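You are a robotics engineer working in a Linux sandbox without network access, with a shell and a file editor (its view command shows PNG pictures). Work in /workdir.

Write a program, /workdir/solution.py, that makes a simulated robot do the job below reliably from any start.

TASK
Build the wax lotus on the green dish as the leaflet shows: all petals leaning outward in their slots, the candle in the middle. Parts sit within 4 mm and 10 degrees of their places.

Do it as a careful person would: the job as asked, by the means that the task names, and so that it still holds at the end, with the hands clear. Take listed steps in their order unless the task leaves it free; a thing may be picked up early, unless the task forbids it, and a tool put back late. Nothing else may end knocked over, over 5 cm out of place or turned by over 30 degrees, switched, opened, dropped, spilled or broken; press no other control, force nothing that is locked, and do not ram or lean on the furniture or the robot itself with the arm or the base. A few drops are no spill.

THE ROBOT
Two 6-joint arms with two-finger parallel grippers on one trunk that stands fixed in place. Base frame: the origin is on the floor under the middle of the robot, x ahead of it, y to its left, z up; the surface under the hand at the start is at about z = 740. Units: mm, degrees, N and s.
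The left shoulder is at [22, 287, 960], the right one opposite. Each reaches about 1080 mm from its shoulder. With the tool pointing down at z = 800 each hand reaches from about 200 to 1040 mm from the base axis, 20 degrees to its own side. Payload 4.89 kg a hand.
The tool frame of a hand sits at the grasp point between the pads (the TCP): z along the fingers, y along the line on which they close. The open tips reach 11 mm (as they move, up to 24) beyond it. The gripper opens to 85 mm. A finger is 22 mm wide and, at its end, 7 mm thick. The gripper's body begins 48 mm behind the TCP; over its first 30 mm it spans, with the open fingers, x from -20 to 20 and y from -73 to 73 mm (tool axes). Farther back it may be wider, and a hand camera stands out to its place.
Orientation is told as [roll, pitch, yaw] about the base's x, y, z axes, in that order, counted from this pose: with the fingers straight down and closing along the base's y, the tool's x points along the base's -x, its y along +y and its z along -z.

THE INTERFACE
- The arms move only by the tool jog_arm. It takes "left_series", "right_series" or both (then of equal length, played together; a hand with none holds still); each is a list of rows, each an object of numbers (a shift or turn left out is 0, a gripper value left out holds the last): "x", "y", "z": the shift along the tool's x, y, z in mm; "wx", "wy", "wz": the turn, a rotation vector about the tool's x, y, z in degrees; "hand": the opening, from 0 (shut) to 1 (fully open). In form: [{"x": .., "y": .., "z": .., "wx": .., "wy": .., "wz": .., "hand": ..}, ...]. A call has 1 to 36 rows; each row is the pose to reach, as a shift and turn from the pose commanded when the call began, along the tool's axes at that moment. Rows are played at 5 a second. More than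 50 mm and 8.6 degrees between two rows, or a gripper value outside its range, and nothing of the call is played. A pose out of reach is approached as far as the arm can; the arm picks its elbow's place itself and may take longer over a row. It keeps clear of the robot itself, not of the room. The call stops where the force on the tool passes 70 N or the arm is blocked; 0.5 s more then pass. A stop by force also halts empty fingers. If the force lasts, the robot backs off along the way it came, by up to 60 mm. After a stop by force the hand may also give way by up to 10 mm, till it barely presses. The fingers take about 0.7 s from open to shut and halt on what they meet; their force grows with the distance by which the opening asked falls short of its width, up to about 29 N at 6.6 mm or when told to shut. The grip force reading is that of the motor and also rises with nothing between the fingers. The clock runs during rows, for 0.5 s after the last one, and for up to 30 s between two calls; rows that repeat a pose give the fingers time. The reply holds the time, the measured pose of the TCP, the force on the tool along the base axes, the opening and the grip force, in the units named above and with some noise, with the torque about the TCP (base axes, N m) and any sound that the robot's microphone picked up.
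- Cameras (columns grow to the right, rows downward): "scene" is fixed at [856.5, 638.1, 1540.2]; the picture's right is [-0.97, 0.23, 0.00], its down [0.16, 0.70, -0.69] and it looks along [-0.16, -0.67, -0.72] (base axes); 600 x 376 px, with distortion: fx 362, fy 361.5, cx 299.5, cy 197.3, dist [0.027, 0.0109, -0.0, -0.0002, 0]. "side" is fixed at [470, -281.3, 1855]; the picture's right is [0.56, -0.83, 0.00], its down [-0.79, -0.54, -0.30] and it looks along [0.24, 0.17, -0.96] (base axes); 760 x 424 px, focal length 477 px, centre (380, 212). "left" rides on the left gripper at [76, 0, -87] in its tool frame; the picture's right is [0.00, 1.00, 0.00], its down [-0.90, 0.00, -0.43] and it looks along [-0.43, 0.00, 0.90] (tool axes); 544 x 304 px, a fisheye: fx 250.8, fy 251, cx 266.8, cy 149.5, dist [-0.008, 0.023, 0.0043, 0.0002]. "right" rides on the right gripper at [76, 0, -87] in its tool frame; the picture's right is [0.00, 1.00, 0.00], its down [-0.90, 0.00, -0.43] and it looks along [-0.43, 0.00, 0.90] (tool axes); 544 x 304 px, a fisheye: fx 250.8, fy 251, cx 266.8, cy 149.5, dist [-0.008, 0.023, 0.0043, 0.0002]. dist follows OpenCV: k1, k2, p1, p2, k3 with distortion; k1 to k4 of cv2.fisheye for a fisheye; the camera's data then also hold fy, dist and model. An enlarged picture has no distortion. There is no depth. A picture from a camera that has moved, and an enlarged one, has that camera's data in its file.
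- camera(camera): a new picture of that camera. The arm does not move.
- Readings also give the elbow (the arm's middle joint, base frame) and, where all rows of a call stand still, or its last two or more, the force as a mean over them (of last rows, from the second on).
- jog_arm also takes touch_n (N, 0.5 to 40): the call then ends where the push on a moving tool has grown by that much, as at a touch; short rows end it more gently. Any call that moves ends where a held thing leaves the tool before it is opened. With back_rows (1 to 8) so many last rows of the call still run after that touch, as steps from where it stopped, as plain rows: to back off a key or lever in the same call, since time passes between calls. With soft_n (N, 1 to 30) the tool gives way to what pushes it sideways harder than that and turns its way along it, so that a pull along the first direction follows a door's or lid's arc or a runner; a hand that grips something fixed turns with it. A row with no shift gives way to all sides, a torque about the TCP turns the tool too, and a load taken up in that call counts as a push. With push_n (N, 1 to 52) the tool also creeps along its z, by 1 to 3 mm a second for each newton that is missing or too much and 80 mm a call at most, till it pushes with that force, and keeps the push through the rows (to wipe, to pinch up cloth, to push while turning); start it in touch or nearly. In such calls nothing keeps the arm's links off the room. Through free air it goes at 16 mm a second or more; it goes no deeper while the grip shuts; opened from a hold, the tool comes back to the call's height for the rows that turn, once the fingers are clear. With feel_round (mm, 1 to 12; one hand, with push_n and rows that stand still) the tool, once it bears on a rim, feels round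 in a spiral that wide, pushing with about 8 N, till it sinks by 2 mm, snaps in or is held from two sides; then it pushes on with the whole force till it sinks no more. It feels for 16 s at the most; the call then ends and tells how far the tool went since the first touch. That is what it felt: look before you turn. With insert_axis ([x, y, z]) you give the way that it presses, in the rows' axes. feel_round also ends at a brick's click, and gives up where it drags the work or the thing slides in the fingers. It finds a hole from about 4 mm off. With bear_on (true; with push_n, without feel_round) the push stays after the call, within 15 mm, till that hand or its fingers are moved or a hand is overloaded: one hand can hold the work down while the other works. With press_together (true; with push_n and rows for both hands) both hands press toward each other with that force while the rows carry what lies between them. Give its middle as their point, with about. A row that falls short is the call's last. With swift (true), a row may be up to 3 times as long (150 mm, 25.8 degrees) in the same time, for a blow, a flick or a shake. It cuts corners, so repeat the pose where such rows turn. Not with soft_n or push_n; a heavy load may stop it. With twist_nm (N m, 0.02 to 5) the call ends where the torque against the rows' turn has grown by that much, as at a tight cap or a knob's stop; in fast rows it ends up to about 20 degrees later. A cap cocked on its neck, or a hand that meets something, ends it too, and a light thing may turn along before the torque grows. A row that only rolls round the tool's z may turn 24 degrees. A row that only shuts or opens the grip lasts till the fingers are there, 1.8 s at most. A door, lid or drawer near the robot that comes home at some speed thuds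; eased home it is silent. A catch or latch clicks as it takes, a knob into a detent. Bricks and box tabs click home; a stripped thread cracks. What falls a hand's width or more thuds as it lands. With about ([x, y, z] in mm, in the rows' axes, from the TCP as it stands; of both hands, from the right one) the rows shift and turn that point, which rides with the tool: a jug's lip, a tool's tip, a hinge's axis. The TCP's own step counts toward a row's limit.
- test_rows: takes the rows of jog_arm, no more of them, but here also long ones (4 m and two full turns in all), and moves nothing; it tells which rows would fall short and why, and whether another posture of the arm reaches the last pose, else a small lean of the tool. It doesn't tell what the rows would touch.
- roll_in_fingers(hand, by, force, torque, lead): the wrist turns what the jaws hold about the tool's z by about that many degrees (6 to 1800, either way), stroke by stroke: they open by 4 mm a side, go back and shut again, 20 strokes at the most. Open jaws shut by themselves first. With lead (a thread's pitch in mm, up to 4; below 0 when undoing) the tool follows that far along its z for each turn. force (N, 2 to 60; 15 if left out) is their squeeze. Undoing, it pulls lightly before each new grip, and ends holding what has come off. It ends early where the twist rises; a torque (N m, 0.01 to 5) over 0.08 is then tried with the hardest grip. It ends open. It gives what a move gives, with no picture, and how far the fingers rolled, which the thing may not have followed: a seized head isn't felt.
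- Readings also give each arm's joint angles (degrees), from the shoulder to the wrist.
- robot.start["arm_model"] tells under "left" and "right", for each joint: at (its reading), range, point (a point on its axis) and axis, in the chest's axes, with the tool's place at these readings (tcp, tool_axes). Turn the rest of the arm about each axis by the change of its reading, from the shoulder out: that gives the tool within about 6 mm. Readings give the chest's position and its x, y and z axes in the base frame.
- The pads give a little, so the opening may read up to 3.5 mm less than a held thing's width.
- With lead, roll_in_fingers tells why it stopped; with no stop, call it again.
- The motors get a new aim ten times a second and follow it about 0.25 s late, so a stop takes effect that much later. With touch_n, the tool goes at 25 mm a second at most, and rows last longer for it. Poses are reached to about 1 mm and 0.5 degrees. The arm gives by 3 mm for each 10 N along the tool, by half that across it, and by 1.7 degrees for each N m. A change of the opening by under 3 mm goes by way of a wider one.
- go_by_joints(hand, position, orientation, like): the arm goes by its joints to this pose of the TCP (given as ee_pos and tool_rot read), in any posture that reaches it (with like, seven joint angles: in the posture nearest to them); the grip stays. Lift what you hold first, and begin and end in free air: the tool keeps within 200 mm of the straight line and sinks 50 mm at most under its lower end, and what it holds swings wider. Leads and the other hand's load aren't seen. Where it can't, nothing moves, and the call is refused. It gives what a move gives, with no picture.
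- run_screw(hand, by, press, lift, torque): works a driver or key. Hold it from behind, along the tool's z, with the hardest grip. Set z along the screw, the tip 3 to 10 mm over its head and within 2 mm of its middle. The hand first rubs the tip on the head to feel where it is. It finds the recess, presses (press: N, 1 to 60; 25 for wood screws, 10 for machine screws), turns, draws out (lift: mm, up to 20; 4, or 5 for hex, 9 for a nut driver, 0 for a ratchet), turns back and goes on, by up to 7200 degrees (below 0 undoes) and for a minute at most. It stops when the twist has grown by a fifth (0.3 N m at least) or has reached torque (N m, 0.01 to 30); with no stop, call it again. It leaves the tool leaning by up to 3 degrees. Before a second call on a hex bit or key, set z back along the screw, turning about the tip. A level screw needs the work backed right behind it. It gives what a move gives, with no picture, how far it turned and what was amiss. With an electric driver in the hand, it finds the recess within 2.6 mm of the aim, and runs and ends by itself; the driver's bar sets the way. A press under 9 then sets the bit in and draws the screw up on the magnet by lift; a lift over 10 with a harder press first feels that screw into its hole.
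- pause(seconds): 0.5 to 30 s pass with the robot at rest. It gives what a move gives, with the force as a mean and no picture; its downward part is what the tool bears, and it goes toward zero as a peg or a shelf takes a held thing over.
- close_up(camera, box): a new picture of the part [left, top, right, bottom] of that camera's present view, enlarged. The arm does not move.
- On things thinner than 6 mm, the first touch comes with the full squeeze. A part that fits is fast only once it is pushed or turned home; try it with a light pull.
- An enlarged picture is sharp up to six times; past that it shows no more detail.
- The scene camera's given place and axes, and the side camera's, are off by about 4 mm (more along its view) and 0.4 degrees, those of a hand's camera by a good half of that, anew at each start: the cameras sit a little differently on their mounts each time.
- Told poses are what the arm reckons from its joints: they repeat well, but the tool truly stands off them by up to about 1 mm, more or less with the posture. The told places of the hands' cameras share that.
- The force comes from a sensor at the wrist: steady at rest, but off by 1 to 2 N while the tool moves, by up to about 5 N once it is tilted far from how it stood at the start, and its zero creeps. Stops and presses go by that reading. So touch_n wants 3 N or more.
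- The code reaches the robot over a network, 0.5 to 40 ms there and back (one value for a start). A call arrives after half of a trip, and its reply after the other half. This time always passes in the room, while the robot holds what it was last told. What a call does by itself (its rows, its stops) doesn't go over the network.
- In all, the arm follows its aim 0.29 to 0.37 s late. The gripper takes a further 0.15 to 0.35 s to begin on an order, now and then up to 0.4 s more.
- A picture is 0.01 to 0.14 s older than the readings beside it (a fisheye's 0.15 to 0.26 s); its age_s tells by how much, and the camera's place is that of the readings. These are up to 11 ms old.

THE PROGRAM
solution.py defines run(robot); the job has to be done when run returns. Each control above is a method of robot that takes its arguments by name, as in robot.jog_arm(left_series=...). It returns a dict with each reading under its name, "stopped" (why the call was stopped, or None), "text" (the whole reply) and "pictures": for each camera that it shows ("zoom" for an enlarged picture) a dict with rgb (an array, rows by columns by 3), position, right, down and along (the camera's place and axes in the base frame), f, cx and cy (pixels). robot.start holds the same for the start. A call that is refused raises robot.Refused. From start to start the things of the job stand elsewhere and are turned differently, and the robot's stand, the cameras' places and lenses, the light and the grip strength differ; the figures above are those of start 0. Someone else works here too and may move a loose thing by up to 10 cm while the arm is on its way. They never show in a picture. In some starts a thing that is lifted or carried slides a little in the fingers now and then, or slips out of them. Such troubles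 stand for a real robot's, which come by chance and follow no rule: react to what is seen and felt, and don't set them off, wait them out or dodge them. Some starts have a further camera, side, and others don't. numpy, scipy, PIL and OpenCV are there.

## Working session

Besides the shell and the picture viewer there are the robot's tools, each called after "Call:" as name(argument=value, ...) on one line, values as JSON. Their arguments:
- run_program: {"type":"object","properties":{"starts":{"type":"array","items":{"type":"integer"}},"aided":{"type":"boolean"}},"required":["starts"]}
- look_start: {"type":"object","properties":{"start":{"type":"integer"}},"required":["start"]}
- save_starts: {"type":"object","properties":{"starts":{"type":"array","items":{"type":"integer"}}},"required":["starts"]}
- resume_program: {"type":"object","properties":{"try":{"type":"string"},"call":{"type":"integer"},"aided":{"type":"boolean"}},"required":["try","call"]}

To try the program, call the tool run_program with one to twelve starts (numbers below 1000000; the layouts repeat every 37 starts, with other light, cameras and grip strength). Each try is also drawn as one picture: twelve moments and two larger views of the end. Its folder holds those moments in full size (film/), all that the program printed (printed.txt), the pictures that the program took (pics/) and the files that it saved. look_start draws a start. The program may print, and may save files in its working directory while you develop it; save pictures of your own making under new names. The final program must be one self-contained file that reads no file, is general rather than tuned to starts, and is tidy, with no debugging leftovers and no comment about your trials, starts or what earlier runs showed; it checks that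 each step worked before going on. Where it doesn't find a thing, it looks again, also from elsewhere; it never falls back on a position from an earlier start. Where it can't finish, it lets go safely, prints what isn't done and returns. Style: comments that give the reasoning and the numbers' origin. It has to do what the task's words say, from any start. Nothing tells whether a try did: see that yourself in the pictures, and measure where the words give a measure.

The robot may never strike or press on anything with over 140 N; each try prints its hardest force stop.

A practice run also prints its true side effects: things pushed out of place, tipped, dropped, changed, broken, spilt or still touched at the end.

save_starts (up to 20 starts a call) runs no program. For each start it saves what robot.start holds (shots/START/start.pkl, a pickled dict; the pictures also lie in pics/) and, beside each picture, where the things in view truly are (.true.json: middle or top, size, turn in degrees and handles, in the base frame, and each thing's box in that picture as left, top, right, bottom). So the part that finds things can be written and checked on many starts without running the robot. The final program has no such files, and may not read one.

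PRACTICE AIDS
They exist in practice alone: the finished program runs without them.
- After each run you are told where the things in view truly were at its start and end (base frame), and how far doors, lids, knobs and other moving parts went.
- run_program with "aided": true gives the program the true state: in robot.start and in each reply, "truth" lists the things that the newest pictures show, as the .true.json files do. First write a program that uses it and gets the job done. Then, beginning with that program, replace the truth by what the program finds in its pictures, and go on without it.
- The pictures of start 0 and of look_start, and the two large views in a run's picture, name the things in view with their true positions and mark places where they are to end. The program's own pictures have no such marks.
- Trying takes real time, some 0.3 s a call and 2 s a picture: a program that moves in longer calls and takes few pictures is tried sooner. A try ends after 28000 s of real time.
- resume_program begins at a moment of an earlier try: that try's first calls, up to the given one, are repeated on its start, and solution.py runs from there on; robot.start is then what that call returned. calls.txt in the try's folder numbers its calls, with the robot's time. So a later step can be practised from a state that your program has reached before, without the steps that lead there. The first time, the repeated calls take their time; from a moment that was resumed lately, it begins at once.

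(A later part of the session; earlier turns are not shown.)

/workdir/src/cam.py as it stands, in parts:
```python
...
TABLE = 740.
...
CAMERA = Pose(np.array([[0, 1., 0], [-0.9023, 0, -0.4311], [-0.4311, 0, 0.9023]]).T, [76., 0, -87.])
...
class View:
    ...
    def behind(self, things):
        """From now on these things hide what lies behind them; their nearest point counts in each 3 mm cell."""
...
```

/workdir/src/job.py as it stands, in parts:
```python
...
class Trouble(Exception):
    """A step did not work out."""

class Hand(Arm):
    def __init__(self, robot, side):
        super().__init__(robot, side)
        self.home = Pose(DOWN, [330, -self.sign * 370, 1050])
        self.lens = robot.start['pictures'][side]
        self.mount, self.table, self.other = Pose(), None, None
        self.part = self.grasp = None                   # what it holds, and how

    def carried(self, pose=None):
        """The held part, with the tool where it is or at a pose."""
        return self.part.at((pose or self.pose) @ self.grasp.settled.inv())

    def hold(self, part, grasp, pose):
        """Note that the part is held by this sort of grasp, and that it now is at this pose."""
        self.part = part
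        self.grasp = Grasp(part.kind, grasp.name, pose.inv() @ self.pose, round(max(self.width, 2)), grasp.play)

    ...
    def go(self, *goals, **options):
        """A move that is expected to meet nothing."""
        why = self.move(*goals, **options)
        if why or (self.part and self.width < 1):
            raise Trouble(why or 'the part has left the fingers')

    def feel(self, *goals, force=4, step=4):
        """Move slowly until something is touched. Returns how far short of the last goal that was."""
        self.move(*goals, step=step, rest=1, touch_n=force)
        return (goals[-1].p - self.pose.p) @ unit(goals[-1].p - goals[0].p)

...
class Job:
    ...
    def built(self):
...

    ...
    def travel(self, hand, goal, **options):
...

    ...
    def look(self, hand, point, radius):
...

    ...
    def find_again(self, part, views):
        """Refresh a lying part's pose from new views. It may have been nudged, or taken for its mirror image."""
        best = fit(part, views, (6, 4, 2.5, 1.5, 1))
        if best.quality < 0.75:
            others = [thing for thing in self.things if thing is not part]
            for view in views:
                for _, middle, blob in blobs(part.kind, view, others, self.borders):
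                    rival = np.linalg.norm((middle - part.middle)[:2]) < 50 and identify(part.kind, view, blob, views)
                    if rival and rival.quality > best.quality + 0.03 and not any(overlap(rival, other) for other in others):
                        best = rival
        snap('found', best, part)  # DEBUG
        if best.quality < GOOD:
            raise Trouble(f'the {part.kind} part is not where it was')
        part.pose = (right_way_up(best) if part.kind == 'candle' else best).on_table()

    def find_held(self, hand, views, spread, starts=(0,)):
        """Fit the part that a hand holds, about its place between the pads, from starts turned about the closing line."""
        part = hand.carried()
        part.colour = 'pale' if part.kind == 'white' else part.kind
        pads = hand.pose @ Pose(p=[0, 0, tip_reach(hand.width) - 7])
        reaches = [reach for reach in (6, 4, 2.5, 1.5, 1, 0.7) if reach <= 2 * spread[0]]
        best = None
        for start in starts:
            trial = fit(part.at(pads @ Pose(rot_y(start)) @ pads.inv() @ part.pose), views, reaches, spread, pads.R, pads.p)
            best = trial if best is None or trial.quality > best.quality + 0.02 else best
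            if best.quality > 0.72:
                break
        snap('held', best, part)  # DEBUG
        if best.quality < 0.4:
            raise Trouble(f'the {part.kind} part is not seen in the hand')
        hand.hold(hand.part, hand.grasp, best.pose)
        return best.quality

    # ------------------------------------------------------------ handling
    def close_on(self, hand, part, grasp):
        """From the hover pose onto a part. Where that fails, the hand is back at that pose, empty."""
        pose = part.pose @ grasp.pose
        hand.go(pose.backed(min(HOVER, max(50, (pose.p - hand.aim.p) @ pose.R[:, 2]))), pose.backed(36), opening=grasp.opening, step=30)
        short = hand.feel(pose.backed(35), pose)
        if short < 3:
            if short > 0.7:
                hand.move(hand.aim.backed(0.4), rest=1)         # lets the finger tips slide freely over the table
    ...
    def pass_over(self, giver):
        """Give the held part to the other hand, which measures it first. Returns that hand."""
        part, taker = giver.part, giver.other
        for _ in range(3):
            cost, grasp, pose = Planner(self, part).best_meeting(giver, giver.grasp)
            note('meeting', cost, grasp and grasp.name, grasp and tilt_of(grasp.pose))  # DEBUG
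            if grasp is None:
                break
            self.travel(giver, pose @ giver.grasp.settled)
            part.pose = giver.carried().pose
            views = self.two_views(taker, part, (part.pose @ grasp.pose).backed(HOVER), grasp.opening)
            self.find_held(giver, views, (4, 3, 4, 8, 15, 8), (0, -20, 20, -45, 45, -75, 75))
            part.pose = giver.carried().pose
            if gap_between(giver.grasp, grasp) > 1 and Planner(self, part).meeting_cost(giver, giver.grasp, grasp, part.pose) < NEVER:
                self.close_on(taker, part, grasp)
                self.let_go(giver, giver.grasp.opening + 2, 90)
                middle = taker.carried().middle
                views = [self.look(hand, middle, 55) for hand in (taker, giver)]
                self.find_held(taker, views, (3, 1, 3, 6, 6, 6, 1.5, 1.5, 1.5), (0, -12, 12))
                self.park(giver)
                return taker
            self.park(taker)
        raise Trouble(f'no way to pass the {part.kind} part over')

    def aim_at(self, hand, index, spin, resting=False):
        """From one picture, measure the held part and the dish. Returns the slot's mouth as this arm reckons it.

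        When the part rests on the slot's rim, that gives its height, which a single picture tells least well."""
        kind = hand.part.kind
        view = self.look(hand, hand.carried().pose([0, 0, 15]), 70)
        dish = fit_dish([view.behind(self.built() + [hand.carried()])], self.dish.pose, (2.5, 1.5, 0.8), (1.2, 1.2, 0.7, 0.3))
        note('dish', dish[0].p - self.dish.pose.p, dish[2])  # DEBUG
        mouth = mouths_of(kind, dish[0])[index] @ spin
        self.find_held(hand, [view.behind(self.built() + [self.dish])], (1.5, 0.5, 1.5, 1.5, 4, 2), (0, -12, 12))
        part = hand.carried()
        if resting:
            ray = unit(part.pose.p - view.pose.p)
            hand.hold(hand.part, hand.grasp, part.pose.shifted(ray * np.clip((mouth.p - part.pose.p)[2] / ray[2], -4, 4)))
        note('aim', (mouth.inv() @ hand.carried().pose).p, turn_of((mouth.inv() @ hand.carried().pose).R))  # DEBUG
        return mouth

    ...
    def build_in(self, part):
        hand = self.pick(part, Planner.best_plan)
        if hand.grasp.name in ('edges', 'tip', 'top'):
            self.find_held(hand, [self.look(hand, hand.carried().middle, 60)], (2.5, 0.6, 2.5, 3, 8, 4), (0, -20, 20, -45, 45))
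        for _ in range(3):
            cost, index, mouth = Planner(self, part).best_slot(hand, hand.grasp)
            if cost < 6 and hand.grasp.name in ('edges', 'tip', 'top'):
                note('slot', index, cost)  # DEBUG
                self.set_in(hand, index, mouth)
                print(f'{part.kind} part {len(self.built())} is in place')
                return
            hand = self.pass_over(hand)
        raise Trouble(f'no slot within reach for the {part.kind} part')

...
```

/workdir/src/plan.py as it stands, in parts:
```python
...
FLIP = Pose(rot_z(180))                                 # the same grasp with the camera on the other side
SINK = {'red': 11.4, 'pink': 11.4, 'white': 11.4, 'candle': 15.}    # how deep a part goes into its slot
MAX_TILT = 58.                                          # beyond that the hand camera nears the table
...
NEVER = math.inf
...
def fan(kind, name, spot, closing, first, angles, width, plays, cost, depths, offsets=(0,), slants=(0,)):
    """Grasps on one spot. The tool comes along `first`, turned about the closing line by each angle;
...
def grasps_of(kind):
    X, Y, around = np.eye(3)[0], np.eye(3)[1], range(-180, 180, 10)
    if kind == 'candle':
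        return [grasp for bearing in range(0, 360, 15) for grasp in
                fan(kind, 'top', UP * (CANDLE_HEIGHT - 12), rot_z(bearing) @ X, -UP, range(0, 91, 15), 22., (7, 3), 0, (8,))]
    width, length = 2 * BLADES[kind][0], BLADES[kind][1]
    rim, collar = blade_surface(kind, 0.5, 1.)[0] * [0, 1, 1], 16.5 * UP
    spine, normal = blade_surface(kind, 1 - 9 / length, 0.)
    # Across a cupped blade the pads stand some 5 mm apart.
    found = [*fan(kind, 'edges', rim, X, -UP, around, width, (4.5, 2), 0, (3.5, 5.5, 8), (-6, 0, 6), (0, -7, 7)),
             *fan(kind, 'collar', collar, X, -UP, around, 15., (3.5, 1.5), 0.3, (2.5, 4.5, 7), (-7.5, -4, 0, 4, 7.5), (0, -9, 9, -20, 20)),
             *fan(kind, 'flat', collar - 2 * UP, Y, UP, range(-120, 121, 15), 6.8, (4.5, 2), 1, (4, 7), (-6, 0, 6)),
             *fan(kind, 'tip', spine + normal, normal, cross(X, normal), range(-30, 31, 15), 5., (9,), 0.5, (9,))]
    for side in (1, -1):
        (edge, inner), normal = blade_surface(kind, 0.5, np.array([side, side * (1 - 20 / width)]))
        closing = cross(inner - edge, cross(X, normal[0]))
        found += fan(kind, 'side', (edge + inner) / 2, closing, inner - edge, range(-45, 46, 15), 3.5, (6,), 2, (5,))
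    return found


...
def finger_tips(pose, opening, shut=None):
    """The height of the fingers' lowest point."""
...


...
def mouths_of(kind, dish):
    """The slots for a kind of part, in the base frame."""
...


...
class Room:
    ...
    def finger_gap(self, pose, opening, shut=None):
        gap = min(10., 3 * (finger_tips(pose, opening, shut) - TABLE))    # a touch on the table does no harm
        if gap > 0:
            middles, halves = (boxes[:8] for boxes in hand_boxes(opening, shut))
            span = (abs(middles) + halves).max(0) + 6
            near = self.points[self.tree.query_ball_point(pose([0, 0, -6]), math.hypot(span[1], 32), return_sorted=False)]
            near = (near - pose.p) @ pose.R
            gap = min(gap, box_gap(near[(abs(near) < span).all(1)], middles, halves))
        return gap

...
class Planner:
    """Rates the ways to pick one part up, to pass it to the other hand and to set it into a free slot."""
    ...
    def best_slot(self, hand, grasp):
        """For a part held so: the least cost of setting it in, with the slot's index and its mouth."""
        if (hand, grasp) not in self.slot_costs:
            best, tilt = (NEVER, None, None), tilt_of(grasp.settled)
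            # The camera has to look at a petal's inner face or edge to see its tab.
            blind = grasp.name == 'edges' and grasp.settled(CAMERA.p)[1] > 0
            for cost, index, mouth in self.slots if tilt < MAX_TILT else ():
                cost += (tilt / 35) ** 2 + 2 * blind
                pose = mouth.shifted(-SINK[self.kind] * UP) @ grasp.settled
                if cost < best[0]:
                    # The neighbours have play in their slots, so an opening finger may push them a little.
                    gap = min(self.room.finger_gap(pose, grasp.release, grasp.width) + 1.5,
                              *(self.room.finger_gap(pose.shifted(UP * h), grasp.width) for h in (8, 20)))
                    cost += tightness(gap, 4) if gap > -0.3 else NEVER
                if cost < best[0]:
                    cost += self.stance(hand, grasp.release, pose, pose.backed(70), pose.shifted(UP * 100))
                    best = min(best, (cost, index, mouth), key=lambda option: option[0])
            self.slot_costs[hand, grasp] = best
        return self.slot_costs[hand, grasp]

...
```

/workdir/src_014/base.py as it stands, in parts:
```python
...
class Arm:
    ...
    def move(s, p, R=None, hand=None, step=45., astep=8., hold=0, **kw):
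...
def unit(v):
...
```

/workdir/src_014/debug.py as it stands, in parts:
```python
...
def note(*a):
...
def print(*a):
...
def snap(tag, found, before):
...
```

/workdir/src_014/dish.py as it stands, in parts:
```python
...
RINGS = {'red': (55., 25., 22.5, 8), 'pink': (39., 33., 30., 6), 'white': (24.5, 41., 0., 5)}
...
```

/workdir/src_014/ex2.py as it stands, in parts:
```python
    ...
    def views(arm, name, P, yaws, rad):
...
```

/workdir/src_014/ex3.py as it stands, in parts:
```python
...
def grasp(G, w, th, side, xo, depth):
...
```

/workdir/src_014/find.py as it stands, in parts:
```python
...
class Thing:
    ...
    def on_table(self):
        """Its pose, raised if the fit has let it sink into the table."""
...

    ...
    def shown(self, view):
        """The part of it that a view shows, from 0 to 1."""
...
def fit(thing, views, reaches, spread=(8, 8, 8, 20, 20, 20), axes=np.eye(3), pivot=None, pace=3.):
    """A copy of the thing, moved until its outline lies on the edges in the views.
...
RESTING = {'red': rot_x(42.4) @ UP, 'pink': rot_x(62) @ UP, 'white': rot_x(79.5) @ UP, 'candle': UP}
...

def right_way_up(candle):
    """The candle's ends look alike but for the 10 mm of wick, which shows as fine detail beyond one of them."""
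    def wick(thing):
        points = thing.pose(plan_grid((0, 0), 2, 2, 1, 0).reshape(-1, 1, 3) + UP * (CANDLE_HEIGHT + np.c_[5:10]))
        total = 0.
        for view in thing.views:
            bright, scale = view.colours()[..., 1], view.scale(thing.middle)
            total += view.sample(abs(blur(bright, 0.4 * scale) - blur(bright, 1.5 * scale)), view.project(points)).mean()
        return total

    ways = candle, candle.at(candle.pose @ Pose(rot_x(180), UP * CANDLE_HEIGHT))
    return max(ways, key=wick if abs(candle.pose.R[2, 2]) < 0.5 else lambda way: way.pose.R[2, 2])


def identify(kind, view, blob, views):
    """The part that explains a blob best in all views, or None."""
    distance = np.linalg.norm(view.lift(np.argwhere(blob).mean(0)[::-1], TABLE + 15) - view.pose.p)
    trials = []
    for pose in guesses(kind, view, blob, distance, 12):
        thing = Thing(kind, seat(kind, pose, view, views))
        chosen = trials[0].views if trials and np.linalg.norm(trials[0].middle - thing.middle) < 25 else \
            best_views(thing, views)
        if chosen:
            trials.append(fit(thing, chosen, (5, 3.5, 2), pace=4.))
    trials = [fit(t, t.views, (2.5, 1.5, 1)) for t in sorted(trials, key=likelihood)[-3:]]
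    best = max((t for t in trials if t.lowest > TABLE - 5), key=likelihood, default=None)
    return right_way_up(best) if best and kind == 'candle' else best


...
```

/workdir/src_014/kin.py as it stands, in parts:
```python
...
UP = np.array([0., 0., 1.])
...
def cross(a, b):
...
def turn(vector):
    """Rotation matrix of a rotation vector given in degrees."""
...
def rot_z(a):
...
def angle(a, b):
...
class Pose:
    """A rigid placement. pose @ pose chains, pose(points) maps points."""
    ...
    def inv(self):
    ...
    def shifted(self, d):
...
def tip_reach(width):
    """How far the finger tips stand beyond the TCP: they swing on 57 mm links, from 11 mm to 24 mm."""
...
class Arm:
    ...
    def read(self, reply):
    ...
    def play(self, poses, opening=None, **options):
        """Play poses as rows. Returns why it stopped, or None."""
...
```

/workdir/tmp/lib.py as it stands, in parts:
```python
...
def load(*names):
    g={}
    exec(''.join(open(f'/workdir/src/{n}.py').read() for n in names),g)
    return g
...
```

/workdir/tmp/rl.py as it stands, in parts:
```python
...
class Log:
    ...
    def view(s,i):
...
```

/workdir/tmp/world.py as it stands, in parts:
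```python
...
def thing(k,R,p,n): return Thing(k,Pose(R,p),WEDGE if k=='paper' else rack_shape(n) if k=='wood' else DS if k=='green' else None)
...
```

View /workdir/tmp/o.png

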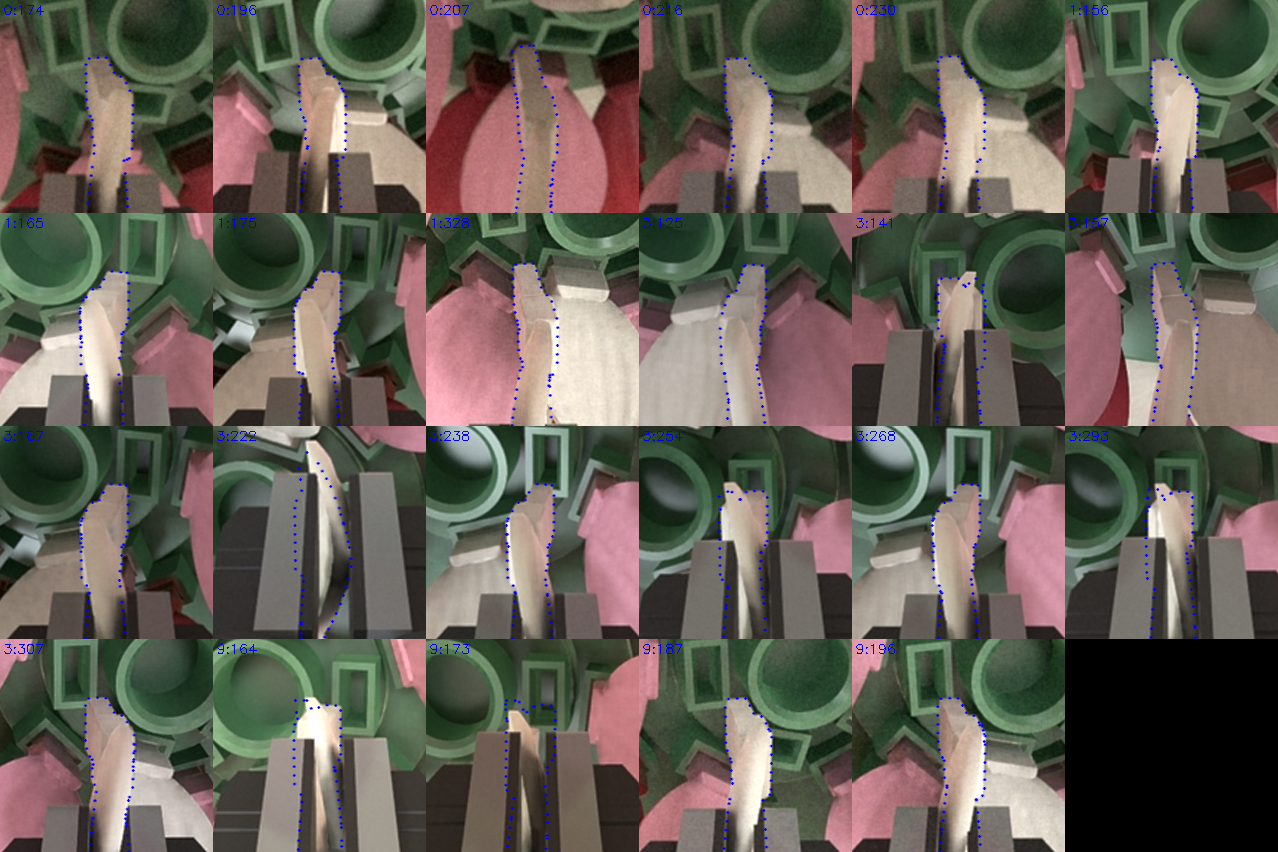

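```bash
cd /workdir && cat > tmp/ed.py <<'E'
def sub(f,a,b,n=1):
    f='/workdir/src/'+f+'.py';s=open(f).read();assert s.count(a)>=1,(f,a);assert n==0 or s.count(a)==1,(f,a,'twice');open(f,'w').write(s.replace(a,b))
def between(f,a,b,new):
    "replace from the start of a up to (not including) b"
    f='/workdir/src/'+f+'.py';s=open(f).read();i=s.index(a);j=s.index(b,i) if b else len(s);open(f,'w').write(s[:i]+new+s[j:])
E
cd tmp && python - <<'E'
from ed import *
# --- snapping to the resting pose
sub('find','''def right_way_up(candle):''','''def settled(thing):
    """A part in its usual lie on the bare table has only its place and its heading free; so fitted, it is more exact."""
    up = thing.pose.R @ RESTING[thing.kind]
    if angle(up, UP) > 9 or abs(thing.lowest - TABLE) > 3.5:
        return thing
    pivot = Pose(p=thing.middle)
    flat = thing.at(pivot @ Pose(turn(unit(cross(up, UP) + 1e-9) * angle(up, UP))) @ pivot.inv() @ thing.pose)
    flat = fit(flat.at(flat.pose.shifted(UP * (TABLE - flat.lowest))), thing.views, (2.5, 1.5, 1), (5, 5, 0.3, 0.01, 0.01, 3))
    return flat if flat.quality > thing.quality - 0.05 else thing


def right_way_up(candle):''')
sub('find','''    return right_way_up(best) if best and kind == 'candle' else best''','''    return best and settled(right_way_up(best) if kind == 'candle' else best)''')
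sub('job','''        part.pose = (right_way_up(best) if part.kind == 'candle' else best).on_table()''','''        best = settled(right_way_up(best) if part.kind == 'candle' else best)
        note('settled', best.quality, best.pose.R[2] * 10, best.lowest - TABLE)  # DEBUG
        part.pose = best.on_table()''')
# --- grasps
sub('plan','''    found = [*fan(kind, 'edges', rim, X, -UP, around, width, (4.5, 2), 0, (3.5, 5.5, 8), (-6, 0, 6), (0, -7, 7)),''',
'''    # A white petal's edges lie only 7 mm over the table, and it rolls out from under a finger that stands higher.
    depths, slants = ((6.2, 8), (0,)) if kind == 'white' else ((3.5, 5.5, 8), (0, -7, 7))
    found = [*fan(kind, 'edges', rim, X, -UP, around, width, (4.5, 2), 0, depths, (-6, 0, 6), slants),''')
sub('plan','''        gap = min(10., 3 * (finger_tips(pose, opening, shut) - TABLE))    # a touch on the table does no harm
''','''        gap = min(10., 8 * (finger_tips(pose, opening, shut) - TABLE))    # a touch on the table does no harm
''')
sub('plan','''            # The camera has to look at a petal's inner face or edge to see its tab.
            blind = grasp.name == 'edges' and grasp.settled(CAMERA.p)[1] > 0
''','''            # The camera sees a petal's tab only from its inner side, or from 24 degrees or more beside it.
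            eye = grasp.settled(CAMERA.p)
            blind = eye[1] > 0 if grasp.name == 'edges' else 2 * (abs(eye[0]) < 0.43 * eye[2]) * (self.kind in RINGS)
''')
sub('plan',"'candle': 15.}","'candle': 18.}")
between('job','    def find_held(','    # ------------------------------------------------------------ handling','''    def find_held(self, hand, views, spread=None):
        """Fit the part that a hand holds about its place between the pads; if it is not there, look where it slid."""
        part = hand.carried()
        part.colour = 'pale' if part.kind == 'white' else part.kind
        pads = hand.pose @ Pose(p=[0, 0, tip_reach(hand.width) - 7])
        spread = spread or IN_HAND[hand.grasp.name]
        slack = (1.2,) * 3 * (views[0].table is not views[-1].table)
        if max(part.shown(view) for view in views) < 0.25:
            return
        best = near = fit(part, views, (5, 3, 2, 1.2, 0.8)[spread[0] < 2:], spread + slack, pads.R, pads.p)
        # White wax shows faintly against the table, so even a right fit rates lower.
        sure, least = (0.42, 0.25) if part.kind == 'white' else (0.7, 0.45)
        for slide in SLIDES if near.quality < sure else ():
            start = part.at(pads @ Pose(turn(slide)) @ pads.inv() @ part.pose)
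            trial = fit(start, views, (8, 5, 3, 2, 1.2, 0.8), (5, 2, 5, 8, 12, 8) + slack, pads.R, pads.p)
            if trial.quality > max(best.quality, near.quality + 0.15):
                best = trial
                if best.quality > sure + 0.15:
                    break
        snap('held', best, part)  # DEBUG
        if best.quality < least:
            raise Trouble(f'the {part.kind} part is not seen in the hand')
        hand.hold(hand.part, hand.grasp, best.pose)

''')
sub('job','''class Hand(Arm):''','''# How far a part may lie off its expected place between the pads, by the sort of grasp: in mm along and degrees
# about the tool's axes. Flat pads square it up, so mainly the turn about the closing line is free.
IN_HAND = {'edges': (2.5, 0.4, 2, 2, 6, 3), 'tip': (1.5, 0.3, 1.2, 1.5, 3, 0.5), 'top': (1, 0.3, 0.4, 0.5, 1, 0.1),
           'collar': (2, 0.4, 2, 3, 8, 6), 'flat': (2, 0.4, 2, 3, 8, 3), 'side': (3, 1, 3, 8, 8, 8)}
# The turns from which a part that has slid in the fingers is sought.
SLIDES = [(0, 0, 0), (0, 20, 0), (0, -20, 0), (15, 0, 0), (-15, 0, 0), (0, 0, 15), (0, 0, -15),
          (0, 45, 0), (0, -45, 0), (0, 75, 0), (0, -75, 0)]


class Hand(Arm):''')
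sub('job','''            self.find_held(giver, views, (4, 3, 4, 8, 15, 8), (0, -20, 20, -45, 45, -75, 75))''','''            self.find_held(giver, views + [self.look(giver, part.middle, 60)], (2.5, 2.5, 2.5) + IN_HAND[giver.grasp.name][3:])''')
sub('job','''                self.find_held(taker, views, (3, 1, 3, 6, 6, 6, 1.5, 1.5, 1.5), (0, -12, 12))''','''                self.find_held(taker, views)''')
sub('job','''[view.behind(self.built() + [self.dish])], (1.5, 0.5, 1.5, 1.5, 4, 2), (0, -12, 12))''','''[view.behind(self.built() + [self.dish])], tuple(0.6 * v for v in IN_HAND[hand.grasp.name]))''')
sub('job','''        if hand.grasp.name in ('edges', 'tip', 'top'):
            self.find_held(hand, [self.look(hand, hand.carried().middle, 60)], (2.5, 0.6, 2.5, 3, 8, 4), (0, -20, 20, -45, 45))
''','''        self.find_held(hand, [self.look(hand, hand.carried().middle, 60)])
''')
E
cd .. && cat > src/exp_ins.py <<'E'

def _exp_set_in(self, hand, index, mouth):
    kind = hand.part.kind
    if kind == 'white' and hand.grasp.name != 'tip': raise Trouble('exp: not tip')
    spin = mouths_of(kind, self.dish.pose)[index].inv() @ mouth
    at = lambda height, x=0., y=0., tw=0.: mouth @ Pose(rot_z(tw), [x, y, height]) @ hand.grasp.settled
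    depth = lambda: -mouth.inv()(hand.carried().pose.p)[2]
    here = lambda: mouth.inv()(hand.carried().pose.p)
    F = lambda: mouth.R.T @ (hand.force - f0)
    self.travel(hand, at(60))
    S = SINK[kind]
    offs = [(0,0,0),(1.3,0,0),(0,1.1,0),(-1.3,0,0),(0,-1.1,0),(1,1,0),(0,0,5),(-1,-1,-3),(3,0,0),(0,2.4,0)]
    if kind == 'candle': offs = [(0,0,0),(1.2,0,0),(0,1.2,0),(-1.2,0,0),(0,-1.2,0),(1.2,1.2,0),(-2.5,0,0),(0,2.5,0)]
    for strat in STRATS[kind]:
      for x, y, tw in offs:
        hand.go(at(25), step=10, rest=3)
        mouth = self.aim_at(hand, index, spin); f0 = hand.force; t0 = hand.reply['t']
        hand.go(at(4, x, y, tw), step=8)
        if strat == 'D':
            poses = [at(4 - k * .8, x + .7 * math.cos(k * 1.2), y + .7 * math.sin(k * 1.2), tw) for k in range(1, int((S + 7) / .8))]
            hand.play(poses, touch_n=8)
        else: hand.feel(at(4, x, y, tw), at(-S - 3, x, y, tw), force=5, step=2)
        d0, f1 = depth(), F(); txt = ''
        if d0 < S - 2:
            axis = [float(v) for v in hand.pose.R.T @ -UP]
            if strat == 'A':
                hand.play([hand.aim] * 3, push_n=10, feel_round=2.5, insert_axis=axis); txt = hand.reply['text'].split('\n')[0][:150]
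            if strat == 'B':
                hand.play([hand.aim.shifted(mouth.R @ [r * math.cos(k * .9), r * math.sin(k * .9), 0]) for k in range(21) for r in [1.3 * min(1, k / 3, (20 - k) / 3)]], push_n=4, insert_axis=axis)
            if strat in 'CD':
                for n, (a, b) in enumerate(((0, .9), (0, -.9), (1.1, 0), (-1.1, 0), (.8, .8), (-.8, -.8), (.8, -.8), (-.8, .8))):
                    d = depth()
                    hand.go(at(-d + 1.5, x, y, tw), at(-d + 1.5, x + a, y + b, tw), rest=0)
                    hand.feel(hand.aim, at(-S - 3, x + a, y + b, tw), force=6, step=2); txt += f' {depth():.1f}'
                    if depth() > S - 2: break
            if strat == 'E':
                hand.feel(hand.aim, hand.aim.shifted(-UP * (S + 6 - depth())), force=18, step=1.5)
        note('TRIAL', kind, strat, (x, y, tw), 'd0', d0, f1, '->', here(), F(), 'dt', hand.reply['t'] - t0, 'w', hand.width, txt)
        hand.move(hand.aim.shifted(UP * (depth() + 8)), step=5, rest=0)
    raise SystemError('done')
Job.set_in = _exp_set_in
_bs = Planner.best_slot
Planner.best_slot = lambda self, hand, grasp: (NEVER, None, None) if self.kind == 'white' and grasp.name == 'edges' else _bs(self, hand, grasp)
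Job.in_the_way = lambda self, part: False
_take = Job.take_stock
def _take2(self, views):
    _take(self, views)
    reds = sorted(int(t['middle'][0]) for t in self.robot.start['truth'] if 'red' in t['name']) if 0 else None
    want = PICK[min(PICK, key=lambda p: np.linalg.norm(np.array(p) - self.robot.start['left_ee_pos']))]
    fs = Job.free_slots
    Job.free_slots = lambda s, kind: fs(s, kind) if kind == want else []
Job.take_stock = _take2
STRATS = {'red': 'ABCDE', 'white': 'ABCDE', 'pink': 'EDCBA', 'candle': 'ABCE'}
E
python - <<'E'
import pickle
for s in range(20): print(s,pickle.load(open(f'/workdir/shots/{s}/start.pkl','rb'))['left_ee_pos'],end=' ')
E
```

```text
0 [621.1, 119.2, 1063.5] 1 [599.5, 153.5, 1018.6] 2 [606.6, 117.1, 1084.4] 3 [648.0, 246.6, 1010.4] 4 [520.5, 208.6, 1009.4] 5 [560.7, 23.6, 1070.6] 6 [540.7, 149.6, 1069.7] 7 [537.2, 159.9, 1019.8] 8 [576.7, 208.7, 1011.3] 9 [537.2, 161.1, 1086.6] 10 [541.3, 147.3, 1051.9] 11 [547.5, 117.8, 1078.9] 12 [546.9, 123.6, 1059.1] 13 [607.4, 220.9, 991.1] 14 [525.4, 195.5, 984.3] 15 [660.3, 265.6, 1085.8] 16 [549.4, 111.8, 1052.3] 17 [548.0, 326.4, 1055.1] 18 [600.2, 160.5, 1033.4] 19 [593.8, 191.6, 1072.4] 
```

```bash
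cd /workdir; cat build.sh; wc -l src/*; cat src/exp_ins.py
```

```text
#!/bin/sh
# ./build.sh [extra python line]  -> debug build;  ./build.sh final -> clean build
cd /workdir
if [ "$1" = final ]; then cat src/head.py src/kin.py src/hand.py src/cam.py src/shapes.py src/dish.py src/find.py src/plan.py src/job.py | grep -v '# DEBUG' > solution.py
else cat src/head.py src/kin.py src/hand.py src/cam.py src/shapes.py src/dish.py src/find.py src/plan.py src/job.py src/debug.py > solution.py; echo "$1" >> solution.py; fi
python -c "import ast;ast.parse(open('solution.py').read())" && wc -l solution.py
    64 src/base.py
   154 src/cam.py
    51 src/debug.py
   119 src/dish.py
    17 src/ex1.py
    20 src/ex2.py
    54 src/ex3.py
    33 src/ex4.py
    29 src/ex5.py
    27 src/ex6.py
    53 src/ex7.py
    25 src/ex8.py
    28 src/exlib.py
    53 src/exp_ins.py
   343 src/find.py
    54 src/hand.py
    12 src/head.py
   588 src/job.py
   186 src/kin.py
   342 src/plan.py
   129 src/shapes.py
  2381 total

def _exp_set_in(self, hand, index, mouth):
    kind = hand.part.kind
    if kind == 'white' and hand.grasp.name != 'tip': raise Trouble('exp: not tip')
    spin = mouths_of(kind, self.dish.pose)[index].inv() @ mouth
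    at = lambda height, x=0., y=0., tw=0.: mouth @ Pose(rot_z(tw), [x, y, height]) @ hand.grasp.settled
    depth = lambda: -mouth.inv()(hand.carried().pose.p)[2]
    here = lambda: mouth.inv()(hand.carried().pose.p)
    F = lambda: mouth.R.T @ (hand.force - f0)
    self.travel(hand, at(60))
    S = SINK[kind]
    offs = [(0,0,0),(1.3,0,0),(0,1.1,0),(-1.3,0,0),(0,-1.1,0),(1,1,0),(0,0,5),(-1,-1,-3),(3,0,0),(0,2.4,0)]
    if kind == 'candle': offs = [(0,0,0),(1.2,0,0),(0,1.2,0),(-1.2,0,0),(0,-1.2,0),(1.2,1.2,0),(-2.5,0,0),(0,2.5,0)]
    for strat in STRATS[kind]:
      for x, y, tw in offs:
        hand.go(at(25), step=10, rest=3)
        mouth = self.aim_at(hand, index, spin); f0 = hand.force; t0 = hand.reply['t']
        hand.go(at(4, x, y, tw), step=8)
        if strat == 'D':
            poses = [at(4 - k * .8, x + .7 * math.cos(k * 1.2), y + .7 * math.sin(k * 1.2), tw) for k in range(1, int((S + 7) / .8))]
            hand.play(poses, touch_n=8)
        else: hand.feel(at(4, x, y, tw), at(-S - 3, x, y, tw), force=5, step=2)
        d0, f1 = depth(), F(); txt = ''
        if d0 < S - 2:
            axis = [float(v) for v in hand.pose.R.T @ -UP]
            if strat == 'A':
                hand.play([hand.aim] * 3, push_n=10, feel_round=2.5, insert_axis=axis); txt = hand.reply['text'].split('\n')[0][:150]
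            if strat == 'B':
                hand.play([hand.aim.shifted(mouth.R @ [r * math.cos(k * .9), r * math.sin(k * .9), 0]) for k in range(21) for r in [1.3 * min(1, k / 3, (20 - k) / 3)]], push_n=4, insert_axis=axis)
            if strat in 'CD':
                for n, (a, b) in enumerate(((0, .9), (0, -.9), (1.1, 0), (-1.1, 0), (.8, .8), (-.8, -.8), (.8, -.8), (-.8, .8))):
                    d = depth()
                    hand.go(at(-d + 1.5, x, y, tw), at(-d + 1.5, x + a, y + b, tw), rest=0)
                    hand.feel(hand.aim, at(-S - 3, x + a, y + b, tw), force=6, step=2); txt += f' {depth():.1f}'
                    if depth() > S - 2: break
            if strat == 'E':
                hand.feel(hand.aim, hand.aim.shifted(-UP * (S + 6 - depth())), force=18, step=1.5)
        note('TRIAL', kind, strat, (x, y, tw), 'd0', d0, f1, '->', here(), F(), 'dt', hand.reply['t'] - t0, 'w', hand.width, txt)
        hand.move(hand.aim.shifted(UP * (depth() + 8)), step=5, rest=0)
    raise SystemError('done')
Job.set_in = _exp_set_in
_bs = Planner.best_slot
Planner.best_slot = lambda self, hand, grasp: (NEVER, None, None) if self.kind == 'white' and grasp.name == 'edges' else _bs(self, hand, grasp)
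Job.in_the_way = lambda self, part: False
_take = Job.take_stock
def _take2(self, views):
    _take(self, views)
    reds = sorted(int(t['middle'][0]) for t in self.robot.start['truth'] if 'red' in t['name']) if 0 else None
    want = PICK[min(PICK, key=lambda p: np.linalg.norm(np.array(p) - self.robot.start['left_ee_pos']))]
    fs = Job.free_slots
    Job.free_slots = lambda s, kind: fs(s, kind) if kind == want else []
Job.take_stock = _take2
STRATS = {'red': 'ABCDE', 'white': 'ABCDE', 'pink': 'EDCBA', 'candle': 'ABCE'}
```

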